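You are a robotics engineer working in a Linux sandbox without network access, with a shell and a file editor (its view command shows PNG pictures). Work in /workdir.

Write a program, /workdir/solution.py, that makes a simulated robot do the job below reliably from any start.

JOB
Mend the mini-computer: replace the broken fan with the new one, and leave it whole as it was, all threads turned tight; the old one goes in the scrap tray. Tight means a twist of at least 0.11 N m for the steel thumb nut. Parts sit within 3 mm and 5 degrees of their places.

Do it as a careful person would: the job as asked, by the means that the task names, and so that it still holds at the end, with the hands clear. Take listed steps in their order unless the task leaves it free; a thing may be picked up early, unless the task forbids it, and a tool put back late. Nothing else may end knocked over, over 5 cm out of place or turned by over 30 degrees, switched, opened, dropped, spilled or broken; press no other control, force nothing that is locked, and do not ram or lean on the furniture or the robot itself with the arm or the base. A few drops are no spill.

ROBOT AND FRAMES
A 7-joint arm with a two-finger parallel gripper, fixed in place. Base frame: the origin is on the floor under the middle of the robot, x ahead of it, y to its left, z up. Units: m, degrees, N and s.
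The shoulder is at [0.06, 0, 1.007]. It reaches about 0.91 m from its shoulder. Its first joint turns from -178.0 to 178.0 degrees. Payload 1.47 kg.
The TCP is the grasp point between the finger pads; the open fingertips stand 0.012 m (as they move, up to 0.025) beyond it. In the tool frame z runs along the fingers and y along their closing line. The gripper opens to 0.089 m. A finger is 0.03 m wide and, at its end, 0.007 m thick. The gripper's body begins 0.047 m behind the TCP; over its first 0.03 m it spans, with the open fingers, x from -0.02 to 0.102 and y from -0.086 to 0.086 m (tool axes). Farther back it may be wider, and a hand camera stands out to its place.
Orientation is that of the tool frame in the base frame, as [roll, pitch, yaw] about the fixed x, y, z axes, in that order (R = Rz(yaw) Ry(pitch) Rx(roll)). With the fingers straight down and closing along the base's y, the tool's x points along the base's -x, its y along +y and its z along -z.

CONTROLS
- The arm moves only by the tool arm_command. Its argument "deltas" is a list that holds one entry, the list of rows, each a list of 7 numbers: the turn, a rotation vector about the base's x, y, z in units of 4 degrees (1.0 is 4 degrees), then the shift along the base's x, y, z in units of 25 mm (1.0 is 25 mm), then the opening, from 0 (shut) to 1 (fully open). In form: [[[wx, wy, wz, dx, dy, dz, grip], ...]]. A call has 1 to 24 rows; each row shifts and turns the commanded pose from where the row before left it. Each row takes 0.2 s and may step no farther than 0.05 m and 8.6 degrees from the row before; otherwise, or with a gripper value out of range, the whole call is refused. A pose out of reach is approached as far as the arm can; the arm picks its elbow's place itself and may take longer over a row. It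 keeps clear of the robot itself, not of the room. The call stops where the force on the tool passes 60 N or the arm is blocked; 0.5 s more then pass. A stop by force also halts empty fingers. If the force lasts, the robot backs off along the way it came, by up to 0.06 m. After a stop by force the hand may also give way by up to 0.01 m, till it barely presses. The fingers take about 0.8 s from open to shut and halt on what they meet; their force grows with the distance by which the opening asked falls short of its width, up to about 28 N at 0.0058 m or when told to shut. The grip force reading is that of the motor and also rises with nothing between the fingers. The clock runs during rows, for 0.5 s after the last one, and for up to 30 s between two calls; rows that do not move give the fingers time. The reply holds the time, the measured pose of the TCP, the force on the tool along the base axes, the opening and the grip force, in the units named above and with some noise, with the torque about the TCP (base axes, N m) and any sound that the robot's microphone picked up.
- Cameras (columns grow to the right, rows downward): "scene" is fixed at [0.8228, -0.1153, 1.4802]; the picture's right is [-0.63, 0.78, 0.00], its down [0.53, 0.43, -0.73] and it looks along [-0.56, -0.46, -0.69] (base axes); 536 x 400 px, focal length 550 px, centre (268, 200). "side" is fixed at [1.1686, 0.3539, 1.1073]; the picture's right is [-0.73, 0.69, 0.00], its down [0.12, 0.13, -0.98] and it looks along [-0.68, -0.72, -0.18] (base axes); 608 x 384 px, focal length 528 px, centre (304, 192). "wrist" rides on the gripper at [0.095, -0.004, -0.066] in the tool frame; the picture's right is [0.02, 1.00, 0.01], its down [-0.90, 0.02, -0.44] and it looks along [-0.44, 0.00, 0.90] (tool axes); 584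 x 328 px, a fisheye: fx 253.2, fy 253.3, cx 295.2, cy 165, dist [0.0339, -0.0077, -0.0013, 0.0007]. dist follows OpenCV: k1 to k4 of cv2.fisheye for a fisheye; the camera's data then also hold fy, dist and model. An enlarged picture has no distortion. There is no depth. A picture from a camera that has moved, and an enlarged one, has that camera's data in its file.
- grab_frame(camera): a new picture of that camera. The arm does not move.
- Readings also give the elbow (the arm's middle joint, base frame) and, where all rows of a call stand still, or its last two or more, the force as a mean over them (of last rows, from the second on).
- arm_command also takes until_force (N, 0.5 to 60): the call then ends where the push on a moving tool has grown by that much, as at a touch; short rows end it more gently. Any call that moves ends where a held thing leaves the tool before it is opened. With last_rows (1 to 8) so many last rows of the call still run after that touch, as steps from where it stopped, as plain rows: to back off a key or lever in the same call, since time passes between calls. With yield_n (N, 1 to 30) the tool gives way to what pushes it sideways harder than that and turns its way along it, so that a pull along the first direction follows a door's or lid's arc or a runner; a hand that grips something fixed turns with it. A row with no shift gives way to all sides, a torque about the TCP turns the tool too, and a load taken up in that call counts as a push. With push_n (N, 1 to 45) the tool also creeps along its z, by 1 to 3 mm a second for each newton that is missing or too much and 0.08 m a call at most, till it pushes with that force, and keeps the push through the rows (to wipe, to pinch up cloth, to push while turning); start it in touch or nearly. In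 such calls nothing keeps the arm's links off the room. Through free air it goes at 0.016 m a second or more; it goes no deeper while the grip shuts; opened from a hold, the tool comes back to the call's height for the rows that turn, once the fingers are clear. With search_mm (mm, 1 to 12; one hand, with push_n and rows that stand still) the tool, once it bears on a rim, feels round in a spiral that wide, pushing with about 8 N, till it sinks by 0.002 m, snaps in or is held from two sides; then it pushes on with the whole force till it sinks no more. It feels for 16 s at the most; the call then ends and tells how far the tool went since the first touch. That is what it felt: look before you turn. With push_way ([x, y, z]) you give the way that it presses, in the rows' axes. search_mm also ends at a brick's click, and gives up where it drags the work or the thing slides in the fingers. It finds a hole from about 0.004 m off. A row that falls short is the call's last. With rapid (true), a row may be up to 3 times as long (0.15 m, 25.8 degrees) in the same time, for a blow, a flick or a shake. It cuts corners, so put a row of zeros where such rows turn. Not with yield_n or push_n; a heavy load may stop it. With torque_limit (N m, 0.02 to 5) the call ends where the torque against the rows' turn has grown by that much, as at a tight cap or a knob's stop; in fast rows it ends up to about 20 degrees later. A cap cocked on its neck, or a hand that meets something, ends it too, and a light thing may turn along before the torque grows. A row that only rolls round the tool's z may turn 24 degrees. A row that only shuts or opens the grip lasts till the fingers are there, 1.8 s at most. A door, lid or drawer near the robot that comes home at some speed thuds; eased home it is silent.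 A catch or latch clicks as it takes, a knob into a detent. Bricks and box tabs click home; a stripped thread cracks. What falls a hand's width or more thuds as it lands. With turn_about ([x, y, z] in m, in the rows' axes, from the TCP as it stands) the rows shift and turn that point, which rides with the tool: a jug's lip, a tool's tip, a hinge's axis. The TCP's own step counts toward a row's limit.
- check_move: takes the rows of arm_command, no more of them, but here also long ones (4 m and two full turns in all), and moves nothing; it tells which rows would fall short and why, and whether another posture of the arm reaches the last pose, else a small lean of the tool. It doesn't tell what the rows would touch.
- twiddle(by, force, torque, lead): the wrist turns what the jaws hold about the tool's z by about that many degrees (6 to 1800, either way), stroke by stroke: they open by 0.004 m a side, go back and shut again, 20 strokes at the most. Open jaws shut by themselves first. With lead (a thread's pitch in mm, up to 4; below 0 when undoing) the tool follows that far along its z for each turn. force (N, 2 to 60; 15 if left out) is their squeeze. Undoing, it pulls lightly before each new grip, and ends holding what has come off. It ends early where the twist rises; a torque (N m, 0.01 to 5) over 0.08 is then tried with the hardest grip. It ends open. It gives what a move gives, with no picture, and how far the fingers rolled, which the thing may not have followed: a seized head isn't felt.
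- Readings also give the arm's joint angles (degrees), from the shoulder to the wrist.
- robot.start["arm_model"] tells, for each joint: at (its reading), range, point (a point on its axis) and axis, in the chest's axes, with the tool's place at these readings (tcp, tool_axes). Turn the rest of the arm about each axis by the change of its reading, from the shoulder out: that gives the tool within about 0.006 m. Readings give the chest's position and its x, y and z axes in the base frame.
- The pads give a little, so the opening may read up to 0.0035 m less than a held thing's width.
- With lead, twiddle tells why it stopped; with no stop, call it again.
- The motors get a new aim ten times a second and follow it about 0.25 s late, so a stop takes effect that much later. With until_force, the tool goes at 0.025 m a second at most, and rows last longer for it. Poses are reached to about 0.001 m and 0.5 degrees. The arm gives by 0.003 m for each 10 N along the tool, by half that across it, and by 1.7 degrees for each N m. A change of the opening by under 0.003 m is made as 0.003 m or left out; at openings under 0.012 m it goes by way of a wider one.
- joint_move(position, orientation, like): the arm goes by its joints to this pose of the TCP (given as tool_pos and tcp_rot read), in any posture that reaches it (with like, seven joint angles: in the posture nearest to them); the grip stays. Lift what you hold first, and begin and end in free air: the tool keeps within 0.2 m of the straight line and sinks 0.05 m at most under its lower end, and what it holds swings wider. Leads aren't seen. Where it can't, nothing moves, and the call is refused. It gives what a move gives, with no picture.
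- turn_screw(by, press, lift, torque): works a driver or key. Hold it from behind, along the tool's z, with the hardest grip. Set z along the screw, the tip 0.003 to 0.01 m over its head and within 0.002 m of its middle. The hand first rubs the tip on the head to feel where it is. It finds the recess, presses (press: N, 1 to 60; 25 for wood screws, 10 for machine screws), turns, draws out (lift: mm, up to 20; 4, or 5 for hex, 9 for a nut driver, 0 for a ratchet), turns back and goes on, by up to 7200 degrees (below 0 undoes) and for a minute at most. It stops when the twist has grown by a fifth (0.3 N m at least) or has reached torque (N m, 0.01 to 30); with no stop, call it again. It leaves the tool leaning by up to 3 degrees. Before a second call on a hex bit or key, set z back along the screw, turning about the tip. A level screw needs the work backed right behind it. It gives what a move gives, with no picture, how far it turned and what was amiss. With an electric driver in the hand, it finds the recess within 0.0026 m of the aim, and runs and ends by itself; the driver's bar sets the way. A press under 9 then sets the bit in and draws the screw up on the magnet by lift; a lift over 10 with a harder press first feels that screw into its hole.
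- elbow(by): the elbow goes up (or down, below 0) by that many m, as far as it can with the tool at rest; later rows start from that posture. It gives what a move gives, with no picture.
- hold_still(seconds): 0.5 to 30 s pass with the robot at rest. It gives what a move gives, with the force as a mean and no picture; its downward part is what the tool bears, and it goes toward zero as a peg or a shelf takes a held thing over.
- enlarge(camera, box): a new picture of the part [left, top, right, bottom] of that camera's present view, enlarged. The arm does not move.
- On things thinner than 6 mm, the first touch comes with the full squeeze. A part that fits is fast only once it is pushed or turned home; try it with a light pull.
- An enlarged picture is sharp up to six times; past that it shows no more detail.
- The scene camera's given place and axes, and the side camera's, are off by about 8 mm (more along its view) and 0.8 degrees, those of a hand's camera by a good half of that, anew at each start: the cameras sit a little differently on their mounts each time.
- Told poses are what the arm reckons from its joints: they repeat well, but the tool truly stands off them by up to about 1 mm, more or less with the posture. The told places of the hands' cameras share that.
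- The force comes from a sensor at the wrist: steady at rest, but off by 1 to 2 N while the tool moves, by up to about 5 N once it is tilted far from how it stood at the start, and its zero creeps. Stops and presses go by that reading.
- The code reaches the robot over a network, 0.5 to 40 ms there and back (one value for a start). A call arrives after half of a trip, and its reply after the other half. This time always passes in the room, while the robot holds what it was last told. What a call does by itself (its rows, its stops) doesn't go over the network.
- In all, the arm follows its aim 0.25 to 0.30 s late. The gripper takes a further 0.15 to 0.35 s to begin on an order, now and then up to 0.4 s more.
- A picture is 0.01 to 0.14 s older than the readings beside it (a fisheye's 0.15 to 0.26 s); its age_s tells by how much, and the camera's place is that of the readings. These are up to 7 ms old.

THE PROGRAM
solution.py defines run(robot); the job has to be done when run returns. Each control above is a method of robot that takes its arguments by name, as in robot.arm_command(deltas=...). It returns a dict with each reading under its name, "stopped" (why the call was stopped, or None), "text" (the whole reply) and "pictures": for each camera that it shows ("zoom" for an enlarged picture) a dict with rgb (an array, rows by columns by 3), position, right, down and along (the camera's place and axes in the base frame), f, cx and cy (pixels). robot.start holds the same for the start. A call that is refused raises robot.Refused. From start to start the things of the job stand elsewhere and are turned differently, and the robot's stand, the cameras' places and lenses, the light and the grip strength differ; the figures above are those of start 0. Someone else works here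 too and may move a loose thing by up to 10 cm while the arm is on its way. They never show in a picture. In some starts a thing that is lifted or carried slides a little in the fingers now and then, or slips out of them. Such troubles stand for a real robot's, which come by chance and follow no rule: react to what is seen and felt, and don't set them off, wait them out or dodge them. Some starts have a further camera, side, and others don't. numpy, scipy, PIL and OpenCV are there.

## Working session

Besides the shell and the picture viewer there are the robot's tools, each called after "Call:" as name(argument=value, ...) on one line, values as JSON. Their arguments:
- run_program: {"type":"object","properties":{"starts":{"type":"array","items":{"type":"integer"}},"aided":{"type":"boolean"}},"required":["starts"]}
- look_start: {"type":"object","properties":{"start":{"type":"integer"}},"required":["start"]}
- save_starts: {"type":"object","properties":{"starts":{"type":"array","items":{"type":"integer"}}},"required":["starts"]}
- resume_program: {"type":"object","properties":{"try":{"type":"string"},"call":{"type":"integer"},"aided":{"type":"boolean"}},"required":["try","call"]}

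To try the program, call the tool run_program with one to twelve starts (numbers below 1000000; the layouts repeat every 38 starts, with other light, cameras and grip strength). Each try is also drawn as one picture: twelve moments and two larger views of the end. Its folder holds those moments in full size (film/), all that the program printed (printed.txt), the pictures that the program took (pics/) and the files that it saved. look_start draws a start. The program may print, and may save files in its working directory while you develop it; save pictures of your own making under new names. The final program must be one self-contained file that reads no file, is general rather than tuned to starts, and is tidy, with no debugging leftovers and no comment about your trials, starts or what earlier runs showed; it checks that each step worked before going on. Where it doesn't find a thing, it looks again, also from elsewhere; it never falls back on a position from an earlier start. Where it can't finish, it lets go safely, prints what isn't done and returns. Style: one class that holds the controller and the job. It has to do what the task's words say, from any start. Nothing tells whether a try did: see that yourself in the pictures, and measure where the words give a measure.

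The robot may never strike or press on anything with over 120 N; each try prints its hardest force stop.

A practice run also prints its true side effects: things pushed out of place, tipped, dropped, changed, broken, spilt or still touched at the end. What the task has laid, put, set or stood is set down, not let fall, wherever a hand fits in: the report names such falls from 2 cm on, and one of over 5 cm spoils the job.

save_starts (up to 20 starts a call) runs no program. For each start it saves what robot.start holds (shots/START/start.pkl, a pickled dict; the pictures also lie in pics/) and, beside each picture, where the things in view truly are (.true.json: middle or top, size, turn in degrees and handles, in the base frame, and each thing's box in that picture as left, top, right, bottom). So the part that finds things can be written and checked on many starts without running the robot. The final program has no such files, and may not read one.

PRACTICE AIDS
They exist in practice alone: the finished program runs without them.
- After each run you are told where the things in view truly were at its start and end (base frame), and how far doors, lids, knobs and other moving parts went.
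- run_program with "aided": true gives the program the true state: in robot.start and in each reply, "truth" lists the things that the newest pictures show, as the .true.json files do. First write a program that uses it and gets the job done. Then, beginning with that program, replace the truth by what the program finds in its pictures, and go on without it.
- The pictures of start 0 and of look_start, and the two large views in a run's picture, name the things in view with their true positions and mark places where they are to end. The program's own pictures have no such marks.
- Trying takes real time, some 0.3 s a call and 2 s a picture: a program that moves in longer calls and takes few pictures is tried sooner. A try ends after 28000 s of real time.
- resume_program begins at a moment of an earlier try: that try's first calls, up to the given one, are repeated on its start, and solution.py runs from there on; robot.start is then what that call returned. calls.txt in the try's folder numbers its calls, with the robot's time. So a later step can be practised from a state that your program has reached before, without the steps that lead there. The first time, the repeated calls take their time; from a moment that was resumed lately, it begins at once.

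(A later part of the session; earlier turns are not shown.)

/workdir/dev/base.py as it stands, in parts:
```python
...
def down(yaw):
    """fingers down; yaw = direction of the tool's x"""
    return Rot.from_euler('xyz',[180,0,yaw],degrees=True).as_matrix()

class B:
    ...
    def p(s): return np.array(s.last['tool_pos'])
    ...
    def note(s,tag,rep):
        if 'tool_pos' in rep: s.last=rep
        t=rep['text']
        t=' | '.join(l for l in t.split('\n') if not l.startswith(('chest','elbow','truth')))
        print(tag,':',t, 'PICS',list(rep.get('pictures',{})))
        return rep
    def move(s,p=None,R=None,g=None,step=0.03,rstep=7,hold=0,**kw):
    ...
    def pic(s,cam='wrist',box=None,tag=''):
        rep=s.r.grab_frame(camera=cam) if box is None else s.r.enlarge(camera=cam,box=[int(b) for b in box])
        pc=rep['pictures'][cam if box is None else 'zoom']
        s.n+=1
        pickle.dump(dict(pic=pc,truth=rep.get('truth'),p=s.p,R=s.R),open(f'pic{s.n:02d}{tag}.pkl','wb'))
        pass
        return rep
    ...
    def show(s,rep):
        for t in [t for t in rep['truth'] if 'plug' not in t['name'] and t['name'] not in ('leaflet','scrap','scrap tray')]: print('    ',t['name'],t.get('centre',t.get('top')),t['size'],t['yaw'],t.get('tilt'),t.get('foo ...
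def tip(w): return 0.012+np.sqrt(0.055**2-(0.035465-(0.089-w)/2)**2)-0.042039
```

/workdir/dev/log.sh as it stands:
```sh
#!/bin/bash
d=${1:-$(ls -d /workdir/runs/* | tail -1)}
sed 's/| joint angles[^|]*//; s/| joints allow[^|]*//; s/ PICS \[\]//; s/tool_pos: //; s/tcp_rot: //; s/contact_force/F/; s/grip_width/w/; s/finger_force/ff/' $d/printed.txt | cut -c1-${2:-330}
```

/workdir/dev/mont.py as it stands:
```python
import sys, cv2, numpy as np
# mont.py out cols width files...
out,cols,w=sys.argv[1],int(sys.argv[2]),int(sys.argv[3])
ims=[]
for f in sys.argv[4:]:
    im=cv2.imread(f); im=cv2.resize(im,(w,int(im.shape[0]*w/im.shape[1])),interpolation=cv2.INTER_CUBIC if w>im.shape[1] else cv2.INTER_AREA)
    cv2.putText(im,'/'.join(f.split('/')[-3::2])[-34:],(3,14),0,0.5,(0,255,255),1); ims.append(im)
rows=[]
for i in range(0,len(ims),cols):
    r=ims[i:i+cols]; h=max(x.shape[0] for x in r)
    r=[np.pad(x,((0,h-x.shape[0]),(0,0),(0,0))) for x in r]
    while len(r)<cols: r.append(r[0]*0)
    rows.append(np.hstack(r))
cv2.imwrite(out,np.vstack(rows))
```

View /workdir/v/a.jpg

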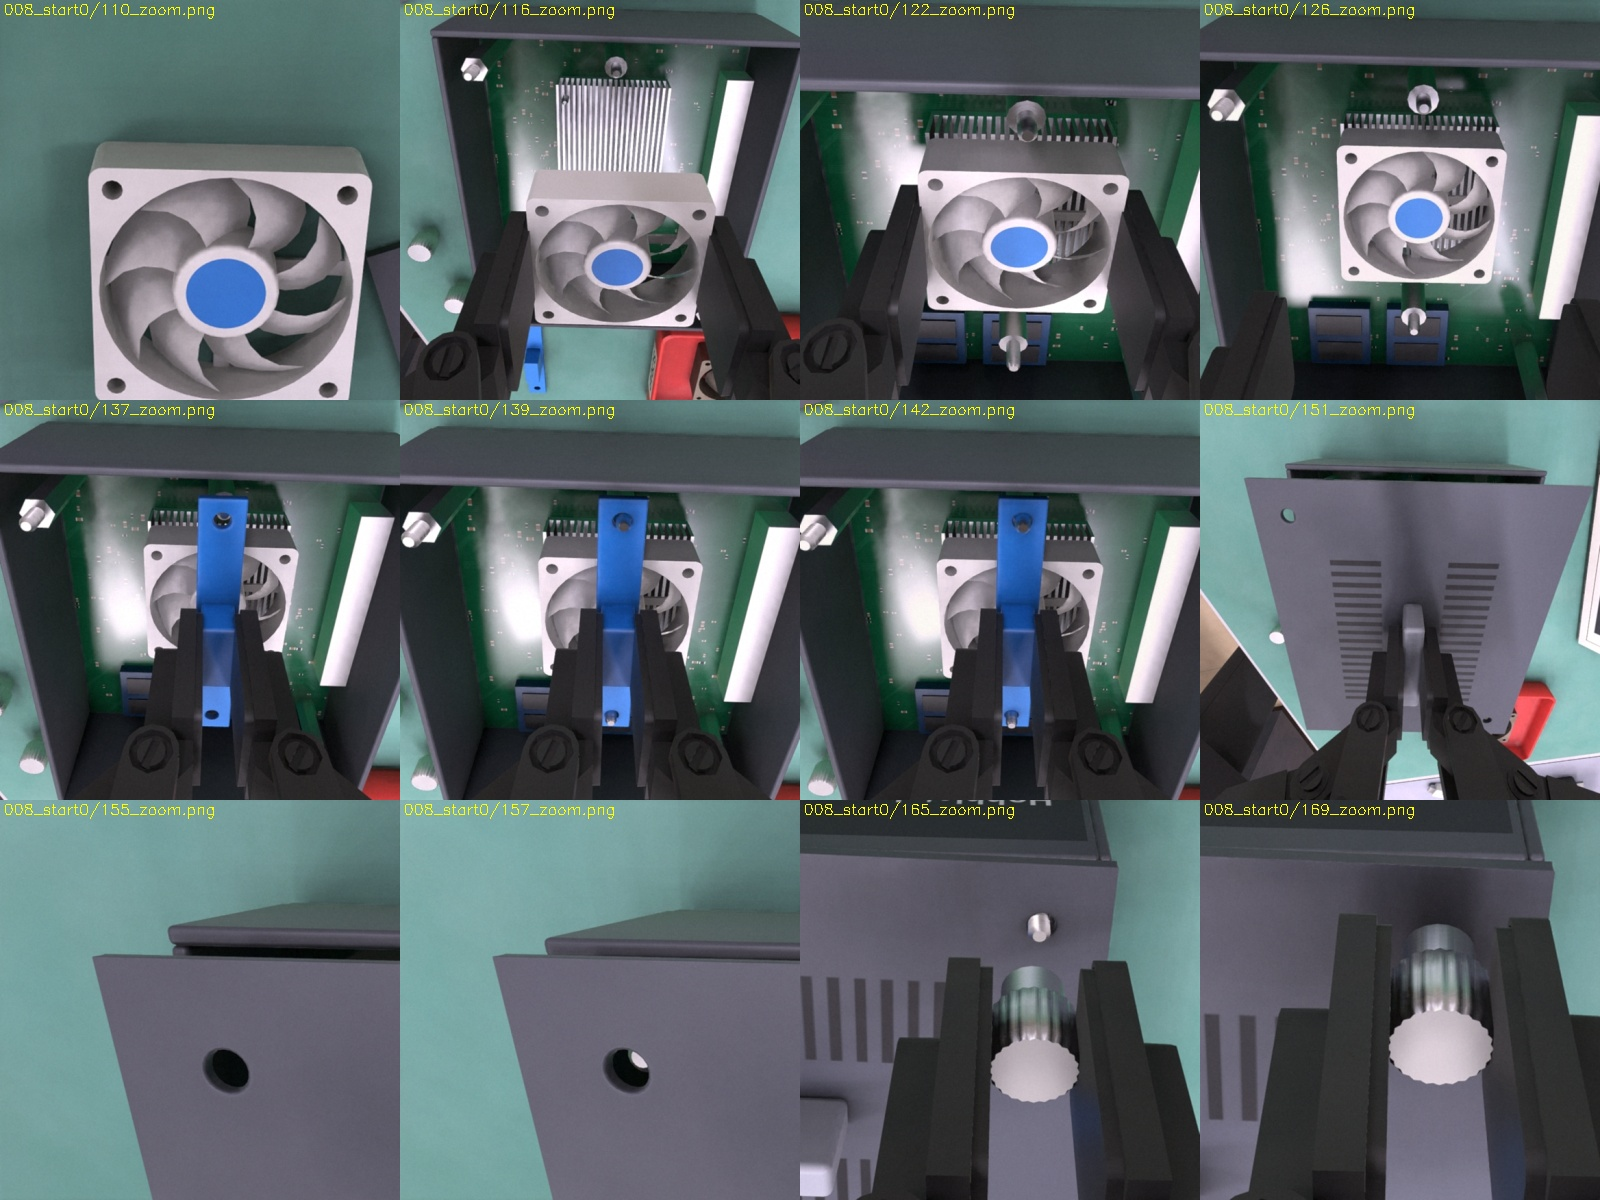

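```bash
cd /workdir; sed -n 120,130p runs/008_start0/calls.txt; cat dev/base.py > solution.py; cat >> solution.py <<'E'
def run(robot):
    b=B(robot); b.g=0
    yaw=-17.6; Z=0.725; R=down(yaw)
    def go(p,**kw):
        b.move(p,**kw)
        for i in range(3):
            e=np.array(p)-b.p; print('   err',(e*1000).round(1))
            if np.linalg.norm(e[:2])<0.0003: break
            b.move(p,hold=1)
    def still(n,**kw): return b.note('still',robot.arm_command(deltas=[[[0]*6+[b.g]]*n],**kw))
    go([0.3594,-0.5410,0.822],R=R)
    b.move(b.p-[0,0,0.016],step=0.001,until_force=4)
    r=b.pic('wrist',[140,50,240,150]); b.show(r)
    if b.p[2]>0.813:
        still(2,push_n=8,search_mm=3)
        r=b.pic('wrist',[140,50,240,150]); b.show(r)
    c=b.p
    b.move(g=0.35,hold=2)
    b.move([0.3575,-0.5384,0.85])
    for (src,z,d,off) in (([0.3301,-0.4106],0.758,[0.0795,0.0298],0),([0.2806,-0.4105],0.7565,[-0.0795,-0.0298],0.001)):
        b.move([*src,0.85],R,g=0.35)
        go([*src,z])
        b.move(g=0,hold=2)
        b.move([*src,0.84])
        q=c[:2]+d+[off,0]
        b.move([*q,0.84],down(yaw+(90 if off==0 else 0)))
        go([*q,0.825])
        b.move(b.p-[0,0,0.012],step=0.001,until_force=3)
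        r=b.pic('wrist',[245,190,345,290]); b.show(r)
        for i in range(5):
            rep=b.note('tw',robot.twiddle(by=1800,force=20,lead=0.7,torque=0.2))
            r=b.pic('wrist',[245,190,345,290]); b.show(r)
            if rep['stopped']: break
        b.move(g=0,hold=3)
        for i in range(6):
            b.move(R=Rot.from_euler('z',-2,degrees=True).as_matrix()@b.R,hold=3)
        r=b.pic('wrist',[245,190,345,290]); b.show(r)
        b.move(g=0.35,hold=3)
        b.move(b.p+[0,0,0.04])
E
```

```text
120 431.4 s arm_command
121 431.4 s enlarge
122 433.8 s arm_command
123 434.9 s arm_command
124 437.5 s arm_command
125 438.9 s arm_command
126 440.7 s arm_command
127 441.8 s arm_command
128 443.8 s arm_command
129 443.8 s enlarge
130 445.4 s arm_command
```

Call:
resume_program(try="008_start0", call=128, aided=true)

```text
start 0: the program ran to its end; ended at 766 s after 61 calls; force stops 0; side effects: none; picture: runs/009_start0/film.png
truly, at the start (base frame, m): new fan middle [0.436, -0.435, 0.732], turned 69.0 degrees; vented cover middle [0.358, -0.54, 0.79], turned 162.0 degrees; steel thumb nut middle [0.438, -0.51, 0.791], turned -126.0 degrees; steel thumb nut middle [0.279, -0.57, 0.79], turned 162.0 degrees; scrap top [0.145, -0.576, 0.728], turned 162.0 degrees; mini computer middle [0.358, -0.54, 0.755], turned 162.0 degrees
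truly, at the end (base frame, m): new fan middle [0.38, -0.545, 0.753], turned -20.0 degrees; vented cover middle [0.362, -0.538, 0.79], turned 160.0 degrees; blue fan clamp middle [0.38, -0.546, 0.768], turned 160.0 degrees; steel thumb nut middle [0.442, -0.512, 0.79], turned 47.0 degrees; steel thumb nut middle [0.281, -0.565, 0.79], turned 74.0 degrees; broken fan middle [0.144, -0.576, 0.736], turned 162.0 degrees; scrap top [0.145, -0.576, 0.728], turned 162.0 degrees; mini computer middle [0.362, -0.539, 0.755], turned 160.0 degrees; scrap tray middle [0.145, -0.576, 0.736], turned 162.0 degrees; leaflet middle [0.425, -0.78, 0.849], turned 176.0 degrees; white plug middle [-0.016, -0.491, 0.73], turned -38.0 degrees; black plug middle [-0.076, -0.388, 0.731], turned -91.0 degrees
9 | finger_force: 27.7 | joint angles: [-51.3, 37.7, -21.1, 93.3, 16.2, 51.0, 6.0] | joints allow a turn about the tool's z of: [190.0, -220.0] PICS []
move : t: 760.2 | tool_pos: [0.2816, -0.566, 0.8113] | tcp_rot: [180.0, -0.8, -86.3] | contact_force: [-0.9, 1.6, 0.1] | mean force: [-1.3, 2.34, 0.98] | torque: [-0.11, 0.15, 0.09] | grip_width: 0.0149 | finger_force: 28.1 | joint angles: [-51.1, 38.0, -21.5, 93.0, 16.4, 51.4, 7.7] | joints allow a turn about the tool's z of: [190.0, -220.0] PICS []
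move : t: 761.6 | tool_pos: [0.2816, -0.5659, 0.8112] | tcp_rot: [179.9, -0.9, -88.6] | contact_force: [0.0, 0.0, 0.3] | mean force: [-0.6, 0.39, 0.37] | torque: [0.15, 0.22, 0.2] | grip_width: 0.0149 | finger_force: 27.7 | joint angles: [-50.6, 38.0, -22.0, 93.1, 16.7, 51.3, 9.9] | joints allow a turn about the tool's z of: [180.0, -220.0] PICS []
move : t: 763.0 | tool_pos: [0.2816, -0.5661, 0.8112] | tcp_rot: [179.9, -0.8, -90.5] | contact_force: [-1.2, 2.4, 0.7] | mean force: [-1.66, 2.31, 0.58] | torque: [0.01, 0.26, 0.2] | grip_width: 0.0149 | finger_force: 28.0 | joint angles: [-50.4, 38.2, -22.3, 92.8, 17.0, 51.7, 11.6] | joints allow a turn about the tool's z of: [180.0, -220.0] PICS []
     new fan [0.38, -0.545, 0.753] [0.054, 0.054, 0.014] -20.0 0 [0.746, 0.76] {}
     vented cover [0.362, -0.538, 0.79] [0.161, 0.134, 0.023] 160.0 0 [0.778, 0.801] {}
     blue fan clamp [0.38, -0.546, 0.768] [0.1, 0.014, 0.015] 160.0 0 [0.76, 0.776] {}
     steel thumb nut [0.442, -0.512, 0.79] [0.015, 0.015, 0.018] 47.0 0 [0.781, 0.799] {}
     steel thumb nut [0.281, -0.565, 0.79] [0.015, 0.015, 0.018] 74.0 0 [0.781, 0.799] {}
     broken fan [0.144, -0.576, 0.736] [0.054, 0.054, 0.014] 162.0 0 [0.728, 0.743] {}
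     mini computer [0.362, -0.539, 0.755] [0.161, 0.134, 0.061] 160.0 0 [0.725, 0.786] {}
move : t: 764.8 | tool_pos: [0.2817, -0.5661, 0.8112] | tcp_rot: [179.9, -0.8, -90.5] | contact_force: [0.4, -0.1, 0.0] | mean force: [0.01, 0.25, -0.01] | torque: [0.03, 0.07, -0.01] | grip_width: 0.0307 | finger_force: 0.1 | joint angles: [-50.4, 38.2, -22.3, 92.8, 17.0, 51.7, 11.6] | joints allow a turn about the tool's z of: [180.0, -220.0] PICS []
move : t: 765.7 | tool_pos: [0.282, -0.5659, 0.8518] | tcp_rot: [179.9, -0.8, -90.5] | contact_force: [0.6, 0.4, -0.1] | torque: [-0.05, 0.08, -0.01] | grip_width: 0.0307 | finger_force: 0.0 | joint angles: [-49.7, 34.8, -23.5, 91.2, 15.4, 56.5, 12.6] | joints allow a turn about the tool's z of: [180.0, -220.0] PICS []
```

```bash
cd /workdir; d=$(ls -d runs/* | tail -1); dev/log.sh $d 500 | sed 's/the force on the tool changed.*got//; s/| F: [^|]*//' | grep -E 'tw|still|stopped|heard|mean|^     (steel|vent)' | cut -c1-330; python3 dev/mont.py v/a.jpg 5 320 $(ls $d/pics/*.png | tail -n 10)
```

```text
move : t: 452.2 | [0.3598, -0.542, 0.8102] | [-179.9, 0.0, -17.7] | torque: [-0.06, -0.1, 0.04] | w: 0.0089 | ff: 28.3 | stopped in row 17: 
     vented cover [0.36, -0.542, 0.79] [0.161, 0.134, 0.023] 162.0 0 [0.778, 0.801] {}
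     steel thumb nut [0.33, -0.411, 0.734] [0.015, 0.015, 0.018] 58.0 0 [0.725, 0.743] {}
     steel thumb nut [0.28, -0.41, 0.734] [0.015, 0.015, 0.018] 162.0 0 [0.725, 0.743] {}
move : t: 453.8 | [0.3598, -0.542, 0.8101] | [-180.0, 0.0, -17.7] | mean force: [-0.12, -0.1, 0.13] | torque: [0.05, 0.02, 0.0] | w: 0.0312 | ff: 0.0 
move : t: 462.3 | [0.331, -0.4112, 0.7581] | [-180.0, 0.0, -17.7] | mean force: [-0.02, -0.12, 0.13] | torque: [0.03, 0.0, 0.0] | w: 0.0149 | ff: 28.1 
move : t: 473.4 | [0.439, -0.5127, 0.8191] | [-179.9, 0.2, 72.3] | torque: [0.02, 0.04, 0.0] | w: 0.0149 | ff: 27.9 | stopped in row 10: 
     vented cover [0.36, -0.542, 0.79] [0.161, 0.134, 0.023] 162.0 0 [0.778, 0.801] {}
     steel thumb nut [0.438, -0.514, 0.795] [0.015, 0.015, 0.018] 148.0 0 [0.786, 0.804] {}
     steel thumb nut [0.28, -0.41, 0.734] [0.015, 0.015, 0.018] 162.0 0 [0.725, 0.743] {}
tw : t: 538.2 | [0.4389, -0.5134, 0.8166] | [179.9, 0.0, 122.3] | mean force: [-0.1, 0.16, -0.37] | torque: [0.0, 0.01, -0.01] | w: 0.0228 | ff: 0.0 | fingers rolled: 1210.0 | strokes: 7
     vented cover [0.359, -0.542, 0.79] [0.161, 0.134, 0.023] 162.0 0 [0.778, 0.801] {}
     steel thumb nut [0.439, -0.512, 0.791] [0.015, 0.015, 0.018] 20.0 0 [0.782, 0.8] {}
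     steel thumb nut [0.28, -0.41, 0.734] [0.015, 0.015, 0.018] 162.0 0 [0.725, 0.743] {}
tw : t: 595.6 | [0.4389, -0.5125, 0.8153] | [179.9, -0.1, -138.2] | mean force: [0.22, -0.1, -0.15] | torque: [0.04, 0.01, -0.01] | w: 0.0228 | ff: 0.0 | fingers rolled: 669.0 | strokes: 6 | stopped: the twist at the wrist rose to the torque asked for
     vented cover [0.359, -0.541, 0.79] [0.161, 0.134, 0.023] 161.0 0 [0.778, 0.801] {}
     steel thumb nut [0.439, -0.513, 0.79] [0.015, 0.015, 0.018] 59.0 0 [0.781, 0.799] {}
     steel thumb nut [0.28, -0.41, 0.734] [0.015, 0.015, 0.018] 162.0 0 [0.725, 0.743] {}
move : t: 597.6 | [0.4388, -0.5124, 0.8153] | [179.9, -0.1, -138.2] | mean force: [0.06, 0.14, 0.21] | torque: [-0.24, -0.07, 0.01] | w: 0.0149 | ff: 28.0 
move : t: 599.0 | [0.439, -0.5125, 0.8153] | [-180.0, -0.1, -140.0] | mean force: [0.52, -0.43, 0.12] | torque: [-0.23, -0.1, 0.07] | w: 0.0149 | ff: 28.3 
move : t: 600.4 | [0.439, -0.5126, 0.8153] | [180.0, -0.1, -142.1] | mean force: [0.71, -0.71, 0.27] | torque: [0.01, -0.03, 0.17] | w: 0.0149 | ff: 27.6 
move : t: 601.7 | [0.4391, -0.5127, 0.8153] | [180.0, -0.1, -144.0] | mean force: [0.57, -0.38, 0.3] | torque: [-0.01, 0.06, 0.18] | w: 0.0149 | ff: 27.7 
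move : t: 603.1 | [0.4391, -0.5125, 0.8153] | [180.0, -0.1, -145.9] | mean force: [0.67, -1.0, 0.34] | torque: [0.0, 0.06, 0.18] | w: 0.0149 | ff: 28.0 
move : t: 604.5 | [0.4391, -0.5124, 0.8153] | [-179.9, -0.1, -148.1] | mean force: [0.24, -0.66, 0.28] | torque: [-0.04, 0.02, 0.11] | w: 0.0149 | ff: 27.5 
move : t: 605.8 | [0.4393, -0.5126, 0.8153] | [-179.9, -0.1, -150.0] | mean force: [0.41, -0.44, 0.3] | torque: [0.17, 0.04, 0.18] | w: 0.0149 | ff: 27.7 
     vented cover [0.359, -0.541, 0.79] [0.161, 0.134, 0.023] 161.0 0 [0.778, 0.801] {}
     steel thumb nut [0.439, -0.513, 0.79] [0.015, 0.015, 0.018] 48.0 0 [0.781, 0.799] {}
     steel thumb nut [0.28, -0.41, 0.734] [0.015, 0.015, 0.018] 162.0 0 [0.725, 0.743] {}
move : t: 607.8 | [0.4393, -0.5126, 0.8153] | [-179.9, -0.1, -150.5] | mean force: [0.36, 0.0, -0.04] | torque: [0.01, 0.03, 0.0] | w: 0.0307 | ff: 0.0 
move : t: 619.2 | [0.2806, -0.4096, 0.7573] | [179.7, 0.1, -17.5] | mean force: [0.14, 0.23, 0.03] | torque: [-0.04, 0.01, -0.01] | w: 0.0151 | ff: 27.8 
move : t: 626.0 | [0.2808, -0.5724, 0.8182] | [-179.8, -0.2, -17.5] | torque: [-0.02, 0.04, -0.01] | w: 0.0151 | ff: 27.9 | stopped in row 12: 
     vented cover [0.359, -0.541, 0.79] [0.161, 0.134, 0.023] 161.0 0 [0.778, 0.801] {}
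     steel thumb nut [0.439, -0.513, 0.79] [0.015, 0.015, 0.018] 48.0 0 [0.781, 0.799] {}
     steel thumb nut [0.281, -0.572, 0.795] [0.015, 0.015, 0.018] 161.0 1 [0.786, 0.804] {}
tw : t: 688.5 | [0.2824, -0.5672, 0.8145] | [179.9, 0.5, 102.0] | mean force: [-0.24, 0.18, -0.6] | torque: [0.04, 0.01, -0.01] | w: 0.0235 | ff: 0.2 | fingers rolled: 1140.0 | strokes: 7
     vented cover [0.362, -0.538, 0.79] [0.161, 0.134, 0.023] 160.0 0 [0.778, 0.801] {}
     steel thumb nut [0.442, -0.512, 0.79] [0.015, 0.015, 0.018] 47.0 0 [0.781, 0.799] {}
     steel thumb nut [0.281, -0.566, 0.791] [0.015, 0.015, 0.018] 83.0 0 [0.782, 0.801] {}
tw : t: 752.8 | [0.2819, -0.5663, 0.8113] | [179.8, -1.1, -78.5] | mean force: [0.08, 0.12, 0.17] | torque: [-0.01, -0.01, -0.01] | w: 0.0228 | ff: 0.0 | fingers rolled: 713.0 | strokes: 7 | stopped: the twist at the wrist rose to the torque asked for
     vented cover [0.362, -0.538, 0.79] [0.161, 0.134, 0.023] 160.0 0 [0.778, 0.801] {}
     steel thumb nut [0.442, -0.512, 0.79] [0.015, 0.015, 0.018] 47.0 0 [0.781, 0.799] {}
     steel thumb nut [0.281, -0.566, 0.79] [0.015, 0.015, 0.018] 84.0 0 [0.781, 0.799] {}
move : t: 754.8 | [0.2818, -0.5662, 0.8113] | [179.9, -1.1, -78.5] | mean force: [0.06, 0.26, 0.36] | torque: [0.06, -0.23, 0.01] | w: 0.0149 | ff: 28.0 
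move : t: 756.1 | [0.2817, -0.5661, 0.8113] | [179.9, -1.1, -80.6] | mean force: [-0.34, 0.25, 0.73] | torque: [0.07, -0.26, 0.04] | w: 0.0149 | ff: 27.9 
move : t: 757.5 | [0.2817, -0.566, 0.8113] | [-180.0, -1.1, -82.5] | mean force: [0.09, 0.04, 0.59] | torque: [0.14, -0.06, 0.0] | w: 0.0149 | ff: 27.8 
move : t: 758.9 | [0.2816, -0.5658, 0.8113] | [-180.0, -1.0, -84.4] | mean force: [0.08, 0.42, 0.51] | torque: [0.29, 0.07, -0.01] | w: 0.0149 | ff: 27.7 
move : t: 760.2 | [0.2816, -0.566, 0.8113] | [180.0, -0.8, -86.3] | mean force: [-1.3, 2.34, 0.98] | torque: [-0.11, 0.15, 0.09] | w: 0.0149 | ff: 28.1 
move : t: 761.6 | [0.2816, -0.5659, 0.8112] | [179.9, -0.9, -88.6] | mean force: [-0.6, 0.39, 0.37] | torque: [0.15, 0.22, 0.2] | w: 0.0149 | ff: 27.7 
move : t: 763.0 | [0.2816, -0.5661, 0.8112] | [179.9, -0.8, -90.5] | mean force: [-1.66, 2.31, 0.58] | torque: [0.01, 0.26, 0.2] | w: 0.0149 | ff: 28.0 
     vented cover [0.362, -0.538, 0.79] [0.161, 0.134, 0.023] 160.0 0 [0.778, 0.801] {}
     steel thumb nut [0.442, -0.512, 0.79] [0.015, 0.015, 0.018] 47.0 0 [0.781, 0.799] {}
     steel thumb nut [0.281, -0.565, 0.79] [0.015, 0.015, 0.018] 74.0 0 [0.781, 0.799] {}
move : t: 764.8 | [0.2817, -0.5661, 0.8112] | [179.9, -0.8, -90.5] | mean force: [0.01, 0.25, -0.01] | torque: [0.03, 0.07, -0.01] | w: 0.0307 | ff: 0.1 
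```

```bash
cd /workdir; tail -4 runs/009_start0/calls.txt; cat dev/base.py > solution.py; cat >> solution.py <<'E'
def run(robot):
    b=B(robot)
    b.note('jm',robot.joint_move(position=[0.36,-0.5,0.9],orientation=[180,0,0]))
    log=[]
    cmd=np.zeros(6)
    def st(d,n=1,hold=1):
        d=np.array(d,float)
        rep=robot.arm_command(deltas=[[[*map(float,d[:3]/4),*map(float,d[3:]/25),1.0]]*n+[[0]*6+[1.0]]*hold])
        cmd[:]+=d*n
        log.append([*cmd,*rep['tool_pos'],*rep['tcp_rot'],*rep['joint angles']])
    st([0]*6)
    for ax,s in ((3,0.2),(4,0.2),(5,0.3),(2,0.1)):
        for sg in (1,-1):
            for i in range(12):
                d=np.zeros(6); d[ax]=s*sg; st(d)
    rng=np.random.default_rng(0)
    for i in range(16):
        d=np.r_[0,0,rng.normal()*2,rng.normal(size=3)*8]
        st(d,3); st(-d,3); st([0]*6)
    np.save('log.npy',np.array(log))
E
```

```text
186 763.0 s arm_command
187 763.0 s enlarge
188 764.8 s arm_command
189 765.7 s arm_command
```

Call:
run_program(starts=[38], aided=true)

```text
start 38: the program ran to its end; ended at 154 s after 146 calls; force stops 0; side effects: none; picture: runs/010_start38/film.png
truly, at the start (base frame, m): new fan middle [0.436, -0.435, 0.732], turned 69.0 degrees; vented cover middle [0.358, -0.54, 0.79], turned 162.0 degrees; steel thumb nut middle [0.438, -0.51, 0.791], turned -126.0 degrees; steel thumb nut middle [0.279, -0.57, 0.79], turned 162.0 degrees; scrap top [0.145, -0.576, 0.728], turned 162.0 degrees; scrap tray middle [0.145, -0.576, 0.736], turned 162.0 degrees; white plug middle [-0.016, -0.491, 0.73], turned -38.0 degrees; black plug middle [-0.076, -0.388, 0.731], turned -91.0 degrees; mini computer middle [0.358, -0.54, 0.755], turned 162.0 degrees
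truly, at the end (base frame, m): new fan middle [0.436, -0.435, 0.732], turned 69.0 degrees; vented cover middle [0.358, -0.54, 0.79], turned 162.0 degrees; steel thumb nut middle [0.438, -0.51, 0.791], turned -126.0 degrees; steel thumb nut middle [0.279, -0.57, 0.79], turned 162.0 degrees; scrap top [0.145, -0.576, 0.728], turned 162.0 degrees; mini computer middle [0.358, -0.54, 0.755], turned 162.0 degrees; scrap tray middle [0.145, -0.576, 0.736], turned 162.0 degrees; leaflet middle [0.425, -0.78, 0.849], turned 176.0 degrees; white plug middle [-0.016, -0.491, 0.73], turned -38.0 degrees
jm : t: 3.6 | tool_pos: [0.3602, -0.5004, 0.8993] | tcp_rot: [-179.8, 0.2, -0.2] | contact_force: [-0.5, -0.1, -0.3] | torque: [0.01, -0.07, 0.0] | grip_width: 0.0888 | finger_force: 0.0 | joint angles: [-84.6, 28.8, 31.3, 94.0, -16.5, 62.2, -48.3] PICS []
```

```bash
cd /workdir; d=$(ls -d runs/* | tail -1); python3 - <<E
import numpy as np, cv2
L=np.load('$d/log.npy')
cmd=L[:,:6]; p=(L[:,6:9]-[0.36,-0.5,0.9])*1000; r=L[:,9:12].copy(); r[:,0]=(r[:,0]%360)-180
im=np.full((900,1500,3),255,np.uint8)
for k in range(6):
    y0=75+150*k; sc=25 if k<3 else 55
    a=p[:,k] if k<3 else r[:,k-3]; c=cmd[:,3+k] if k<3 else cmd[:,k-3]
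    a=a.copy(); c=c.copy(); a[97:]-=c[97:]; c[97:]=0
    for v,col in((c,(255,0,0)),(a,(0,0,255))):
        pts=np.c_[np.arange(len(v))*10+10,y0-v*sc].astype(np.int32); cv2.polylines(im,[pts],False,col,1)
        for q in pts: cv2.circle(im,tuple(map(int,q)),2,col,-1)
    cv2.putText(im,'x y z roll pitch yaw'.split()[k],(5,y0-40),0,0.6,(0,0,0),1)
cv2.imwrite('v/a.png',im)
print((p-cmd[:,3:])[97:].std(0),(r-cmd[:,:3])[97:].std(0))
E
```

```text
[0.25701363 0.25514854 0.25365713] [0.08757437 0.10204081 0.12766338]
```

View /workdir/v/a.png

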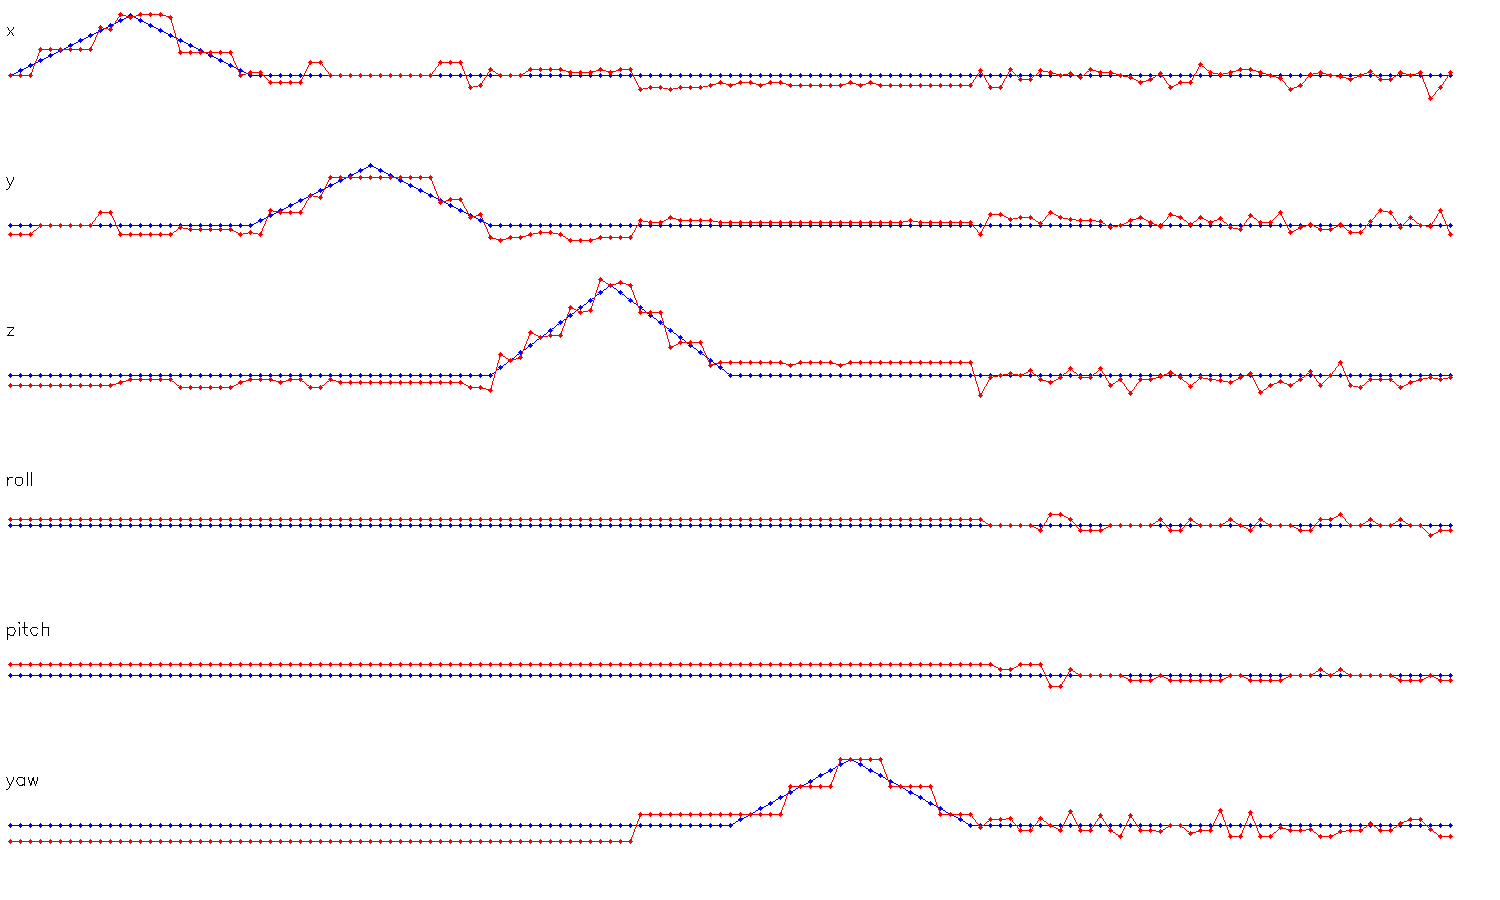

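```bash
cd /workdir; cat dev/base.py > solution.py; cat >> solution.py <<'E'
def run(robot):
    def turn(a,n,g=0,hold=3,**kw):
        rep=robot.arm_command(deltas=[[[0,0,a/4,0,0,0,g]]*n+[[0]*6+[g]]*hold],**kw)
        t=[t for t in rep['truth'] if t['name'] in('steel thumb nut','mini computer') and t['centre'][0]<0.4]
        print(rep['tcp_rot'][2],rep['torque'],rep['contact_force'],rep['grip_width'],[(x['yaw'],x['centre'][2]) for x in t],rep.get('heard'),rep['stopped'])
    robot.grab_frame(camera='scene')
    turn(0,1)
    for i in range(8): turn(2.5,4)
    print('tighten')
    for i in range(8): turn(-2.5,4)
    turn(0,1,0.26); turn(20,6,0.26); turn(0,1,0)
    for i in range(14): turn(-2.5,4)
E
```

```text
(no output)
```

Call:
resume_program(try="009_start0", call=186, aided=true)

```text
start 0: the program ran to its end; ended at 830 s after 35 calls; force stops 0; side effects: mc nut1 is still touched; picture: runs/011_start0/film.png
truly, at the start (base frame, m): new fan middle [0.436, -0.435, 0.732], turned 69.0 degrees; vented cover middle [0.358, -0.54, 0.79], turned 162.0 degrees; steel thumb nut middle [0.438, -0.51, 0.791], turned -126.0 degrees; steel thumb nut middle [0.279, -0.57, 0.79], turned 162.0 degrees; scrap top [0.145, -0.576, 0.728], turned 162.0 degrees; mini computer middle [0.358, -0.54, 0.755], turned 162.0 degrees
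truly, at the end (base frame, m): vented cover middle [0.363, -0.54, 0.79], turned 157.0 degrees; blue fan clamp middle [0.381, -0.548, 0.768], turned 158.0 degrees; steel thumb nut middle [0.444, -0.517, 0.79], turned 45.0 degrees; steel thumb nut middle [0.281, -0.564, 0.79], turned 49.0 degrees; broken fan middle [0.144, -0.576, 0.736], turned 162.0 degrees; scrap top [0.145, -0.576, 0.728], turned 162.0 degrees; mini computer middle [0.363, -0.541, 0.755], turned 158.0 degrees; scrap tray middle [0.145, -0.576, 0.736], turned 162.0 degrees; leaflet middle [0.425, -0.78, 0.849], turned 176.0 degrees; white plug middle [-0.016, -0.491, 0.73], turned -38.0 degrees; black plug middle [-0.076, -0.388, 0.731], turned -91.0 degrees
 0.6] 0.0149 [(133.0, 0.79), (160.0, 0.755)] None None
-20.7 [-0.02, 0.03, -0.02] [2.1, 2.3, 0.4] 0.0149 [(143.0, 0.79), (160.0, 0.755)] None None
-10.7 [-0.02, 0.05, -0.02] [2.1, 2.2, 0.5] 0.0149 [(153.0, 0.79), (160.0, 0.755)] None None
tighten
-20.4 [-0.01, 0.06, -0.01] [2.5, 2.3, 0.6] 0.0149 [(144.0, 0.79), (160.0, 0.755)] None None
-30.6 [0.02, 0.04, 0.0] [2.4, 2.2, 0.5] 0.0149 [(133.0, 0.79), (160.0, 0.755)] None None
-40.5 [-0.02, 0.08, -0.03] [1.0, 0.4, -0.1] 0.0149 [(123.0, 0.79), (160.0, 0.755)] None None
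-50.6 [0.12, -0.03, -0.04] [-0.7, 1.4, 1.4] 0.0149 [(113.0, 0.79), (160.0, 0.755)] None None
-60.8 [0.03, 0.1, 0.0] [0.4, -1.3, 0.0] 0.0149 [(103.0, 0.79), (160.0, 0.755)] None None
-70.5 [-0.2, 0.25, 0.04] [-0.7, 2.8, 1.3] 0.0149 [(94.0, 0.79), (160.0, 0.755)] None None
-80.5 [0.01, 0.22, -0.01] [-0.2, 1.9, 1.5] 0.0149 [(84.0, 0.79), (160.0, 0.755)] None None
-90.4 [0.05, 0.29, 0.2] [-0.8, 1.8, 0.1] 0.0149 [(75.0, 0.79), (160.0, 0.755)] None None
-90.5 [0.03, 0.1, -0.01] [0.6, -0.1, 0.3] 0.0235 [(75.0, 0.79), (160.0, 0.755)] None None
29.4 [0.0, 0.05, -0.01] [0.3, 0.0, 0.1] 0.0235 [(75.0, 0.79), (160.0, 0.755)] None None
29.4 [0.35, 0.2, 0.01] [0.6, -1.1, 0.6] 0.0149 [(75.0, 0.79), (160.0, 0.755)] None None
19.7 [0.38, 0.02, 0.15] [-1.7, 1.0, 0.7] 0.0149 [(67.0, 0.79), (160.0, 0.755)] None None
9.7 [0.12, 0.07, 0.22] [-2.3, 3.2, 1.8] 0.0149 [(61.0, 0.79), (159.0, 0.755)] None None
-0.4 [-0.2, 0.02, 0.17] [-1.4, 1.6, 0.3] 0.0151 [(60.0, 0.79), (159.0, 0.755)] None None
-10.4 [0.25, 0.12, 0.11] [0.6, -0.9, 0.2] 0.0149 [(59.0, 0.79), (159.0, 0.755)] None None
-20.4 [-0.24, 0.12, 0.09] [-0.4, 2.3, 0.5] 0.0149 [(58.0, 0.79), (159.0, 0.755)] None None
-30.6 [-0.02, 0.08, 0.23] [0.3, -0.3, 0.1] 0.0151 [(57.0, 0.79), (159.0, 0.755)] None None
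-40.4 [0.21, 0.08, 0.11] [0.4, 0.7, 0.1] 0.0151 [(57.0, 0.79), (159.0, 0.755)] None None
-50.2 [0.08, 0.09, 0.16] [1.2, 4.0, 1.5] 0.0149 [(56.0, 0.79), (159.0, 0.755)] None None
-60.3 [0.01, -0.06, 0.13] [1.8, 1.1, 0.5] 0.0151 [(55.0, 0.79), (159.0, 0.755)] None None
-70.5 [-0.14, 0.13, 0.12] [0.2, 3.2, 1.0] 0.0151 [(54.0, 0.79), (159.0, 0.755)] None None
-80.5 [-0.07, 0.04, 0.03] [0.2, 1.1, 0.2] 0.0149 [(53.0, 0.79), (159.0, 0.755)] None None
-90.2 [-0.09, -0.01, 0.27] [1.7, 1.6, 0.1] 0.0149 [(51.0, 0.79), (158.0, 0.755)] None None
-100.4 [0.07, 0.2, 0.17] [0.3, -1.2, -0.1] 0.0151 [(50.0, 0.79), (158.0, 0.755)] None None
-110.6 [-0.03, -0.09, 0.11] [-2.9, 0.4, 0.4] 0.0149 [(49.0, 0.79), (158.0, 0.755)] None None
```

```bash
cd /workdir; dev/log.sh | head -20
```

```text
-90.6 [0.23, 0.01, -0.04] [-0.3, 0.0, 0.0] 0.0149 [(74.0, 0.79), (160.0, 0.755)] None None
-80.7 [0.12, 0.3, 0.0] [0.5, 0.8, 1.2] 0.0149 [(83.0, 0.79), (160.0, 0.755)] None None
-70.8 [0.01, -0.09, 0.04] [-0.3, 1.3, 1.1] 0.0149 [(93.0, 0.79), (160.0, 0.755)] None None
-60.9 [-0.1, 0.03, 0.06] [0.5, -1.1, 0.4] 0.0149 [(103.0, 0.79), (160.0, 0.755)] None None
-50.7 [-0.02, 0.11, 0.0] [-0.4, 2.0, 1.9] 0.0149 [(113.0, 0.79), (160.0, 0.755)] None None
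-40.8 [0.0, 0.07, 0.0] [0.6, 0.2, 0.1] 0.0149 [(123.0, 0.79), (160.0, 0.755)] None None
-30.8 [0.03, 0.01, -0.01] [1.6, 1.9, 0.6] 0.0149 [(133.0, 0.79), (160.0, 0.755)] None None
-20.7 [-0.02, 0.03, -0.02] [2.1, 2.3, 0.4] 0.0149 [(143.0, 0.79), (160.0, 0.755)] None None
-10.7 [-0.02, 0.05, -0.02] [2.1, 2.2, 0.5] 0.0149 [(153.0, 0.79), (160.0, 0.755)] None None
tighten
-20.4 [-0.01, 0.06, -0.01] [2.5, 2.3, 0.6] 0.0149 [(144.0, 0.79), (160.0, 0.755)] None None
-30.6 [0.02, 0.04, 0.0] [2.4, 2.2, 0.5] 0.0149 [(133.0, 0.79), (160.0, 0.755)] None None
-40.5 [-0.02, 0.08, -0.03] [1.0, 0.4, -0.1] 0.0149 [(123.0, 0.79), (160.0, 0.755)] None None
-50.6 [0.12, -0.03, -0.04] [-0.7, 1.4, 1.4] 0.0149 [(113.0, 0.79), (160.0, 0.755)] None None
-60.8 [0.03, 0.1, 0.0] [0.4, -1.3, 0.0] 0.0149 [(103.0, 0.79), (160.0, 0.755)] None None
-70.5 [-0.2, 0.25, 0.04] [-0.7, 2.8, 1.3] 0.0149 [(94.0, 0.79), (160.0, 0.755)] None None
-80.5 [0.01, 0.22, -0.01] [-0.2, 1.9, 1.5] 0.0149 [(84.0, 0.79), (160.0, 0.755)] None None
-90.4 [0.05, 0.29, 0.2] [-0.8, 1.8, 0.1] 0.0149 [(75.0, 0.79), (160.0, 0.755)] None None
-90.5 [0.03, 0.1, -0.01] [0.6, -0.1, 0.3] 0.0235 [(75.0, 0.79), (160.0, 0.755)] None None
29.4 [0.0, 0.05, -0.01] [0.3, 0.0, 0.1] 0.0235 [(75.0, 0.79), (160.0, 0.755)] None None
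```

```bash
cd /workdir
cat > /tmp/a.py <<'E'
import pickle, json, glob, numpy as np, cv2
out=[]
for i in range(38):
    s=pickle.load(open(f'shots/{i}/start.pkl','rb')); pc=s['pictures']['scene']
    T={x['name']:x for x in json.load(open(f'shots/{i}/pics/000_scene.true.json'))['things']}
    hsv=cv2.cvtColor(cv2.GaussianBlur(pc['rgb'],(0,0),1.0),cv2.COLOR_RGB2HSV).astype(int)
    h,sa,v=hsv[...,0]*2,hsv[...,1],hsv[...,2]
    green=((h>105)&(h<200)&(sa>55)&(v>30)).astype(np.uint8)
    red=(((h>335)|(h<22))&(sa>150)&(v>50)).astype(np.uint8)
    blue=((h>200)&(h<240)&(sa>110)&(v>60)).astype(np.uint8)
    n,l,st,c=cv2.connectedComponentsWithStats(cv2.morphologyEx(green,cv2.MORPH_OPEN,np.ones((3,3))))
    k=1+np.argmax(st[1:,4]); mat=l==k
    R=np.array([pc['right'],pc['down'],pc['along']])
    def proj(p): q=R@(np.array(p)-pc['position']); return int(q[1]/q[2]*pc['f']+pc['cy']),int(q[0]/q[2]*pc['f']+pc['cx'])
    print(i,'mat',np.percentile(hsv[mat],[2,50,98],axis=0).T.astype(int).tolist(),'tray',hsv[proj(T['scrap']['top'])],'dz %.3f'%(s['tool_pos'][2]-T['new fan']['foot_top_z'][0]),s['joint angles'][2],s['joint angles'][6])
    o=pc['rgb'][...,::-1]//2; o[green>0]=(0,120,0); o[mat]=(0,255,0); o[red>0]=(0,0,255); o[blue>0]=(255,100,0)
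    out.append(cv2.resize(o,(228,170),interpolation=cv2.INTER_AREA))
out+= [out[0]*0]*4
cv2.imwrite('v/a.jpg',np.vstack([np.hstack(out[r*7:r*7+7]) for r in range(6)]))
E
python3 /tmp/a.py
```

```text
0 mat [[84, 86, 88], [59, 67, 74], [77, 123, 131]] tray [179 179 202] dz 0.246 5.4 138.2
1 mat [[65, 67, 69], [66, 77, 84], [60, 97, 107]] tray [  4 185 161] dz 0.327 -0.9 119.8
2 mat [[79, 80, 82], [67, 93, 99], [51, 109, 118]] tray [178 145 172] dz 0.325 -0.1 123.6
3 mat [[60, 63, 64], [62, 72, 78], [67, 122, 131]] tray [  1 144 177] dz 0.329 -5.4 146.2
4 mat [[78, 80, 85], [67, 88, 93], [49, 113, 128]] tray [177 155 165] dz 0.314 -0.7 100.8
5 mat [[76, 77, 79], [68, 93, 100], [78, 153, 173]] tray [  4 183 212] dz 0.275 0.0 105.2
6 mat [[64, 65, 67], [75, 98, 105], [63, 94, 105]] tray [  3 202 178] dz 0.261 -20.7 153.4
7 mat [[71, 74, 75], [68, 98, 104], [85, 165, 178]] tray [177 167 226] dz 0.295 0.1 99.5
8 mat [[75, 77, 79], [72, 98, 107], [87, 140, 153]] tray [173 148 193] dz 0.341 8.3 151.3
9 mat [[73, 74, 75], [65, 73, 79], [76, 115, 129]] tray [175 196 172] dz 0.291 -3.5 140.7
10 mat [[73, 75, 78], [68, 81, 88], [67, 99, 111]] tray [  0 179 168] dz 0.280 0.4 116.8
11 mat [[66, 68, 69], [69, 91, 98], [72, 135, 143]] tray [178 140 236] dz 0.347 -1.7 119.2
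12 mat [[79, 81, 83], [65, 103, 110], [42, 156, 166]] tray [  9 216 204] dz 0.284 6.8 151.7
13 mat [[62, 65, 66], [73, 97, 104], [68, 135, 145]] tray [  4 177 174] dz 0.353 0.3 126.4
14 mat [[74, 76, 77], [60, 67, 73], [58, 99, 108]] tray [177 152 154] dz 0.347 0.0 84.8
15 mat [[74, 76, 78], [72, 114, 121], [47, 97, 112]] tray [ 6 81 95] dz 0.248 -60.9 -158.2
16 mat [[72, 74, 76], [65, 76, 82], [47, 83, 92]] tray [  2 171 160] dz 0.269 -0.9 93.2
17 mat [[65, 66, 68], [73, 97, 103], [61, 97, 109]] tray [  5 164 137] dz 0.253 -0.1 132.2
18 mat [[58, 62, 63], [83, 109, 116], [63, 130, 140]] tray [  4 188 182] dz 0.341 29.1 133.1
19 mat [[74, 77, 78], [66, 78, 84], [79, 121, 140]] tray [  9 218 184] dz 0.267 1.9 153.5
20 mat [[76, 77, 79], [70, 90, 97], [56, 92, 100]] tray [  3 207 144] dz 0.327 -57.5 -147.1
21 mat [[64, 66, 67], [76, 117, 125], [46, 86, 98]] tray [  3 194 141] dz 0.299 -0.3 93.2
22 mat [[75, 77, 78], [64, 113, 120], [42, 131, 140]] tray [  3 178 172] dz 0.326 -0.7 97.3
23 mat [[71, 73, 75], [72, 97, 104], [55, 87, 93]] tray [  0 185 178] dz 0.262 -2.2 129.7
24 mat [[67, 68, 70], [67, 86, 92], [57, 113, 130]] tray [  2 159 175] dz 0.324 -1.3 107.1
25 mat [[81, 83, 85], [69, 83, 89], [74, 134, 154]] tray [  6 209 170] dz 0.312 -9.4 138.8
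26 mat [[59, 63, 65], [68, 91, 98], [68, 101, 111]] tray [177 184 169] dz 0.318 -3.2 137.6
27 mat [[71, 75, 77], [62, 71, 78], [70, 118, 128]] tray [  6 213 181] dz 0.267 -2.5 144.9
28 mat [[68, 70, 72], [73, 95, 104], [49, 90, 97]] tray [  8 184 147] dz 0.333 -0.9 98.1
29 mat [[80, 82, 84], [64, 72, 78], [46, 87, 96]] tray [177 173 156] dz 0.310 -1.6 87.4
30 mat [[81, 82, 84], [72, 102, 109], [76, 112, 120]] tray [  2 140 177] dz 0.348 0.7 115.0
31 mat [[76, 78, 80], [64, 73, 78], [71, 119, 137]] tray [  1 165 181] dz 0.268 0.1 100.8
32 mat [[78, 80, 81], [71, 106, 113], [67, 129, 149]] tray [  3 185 194] dz 0.269 -28.6 -140.0
33 mat [[66, 68, 70], [70, 83, 90], [60, 100, 110]] tray [179 174 167] dz 0.268 -2.1 127.8
34 mat [[69, 72, 73], [56, 60, 66], [43, 72, 82]] tray [  1 172 142] dz 0.344 -1.0 117.2
35 mat [[83, 84, 86], [66, 84, 89], [75, 145, 157]] tray [  2 174 145] dz 0.335 -2.3 94.9
36 mat [[60, 62, 64], [61, 72, 78], [60, 113, 126]] tray [  0 174 160] dz 0.353 0.4 93.5
37 mat [[73, 75, 76], [72, 88, 94], [61, 93, 104]] tray [179 187 164] dz 0.348 11.0 151.6
```

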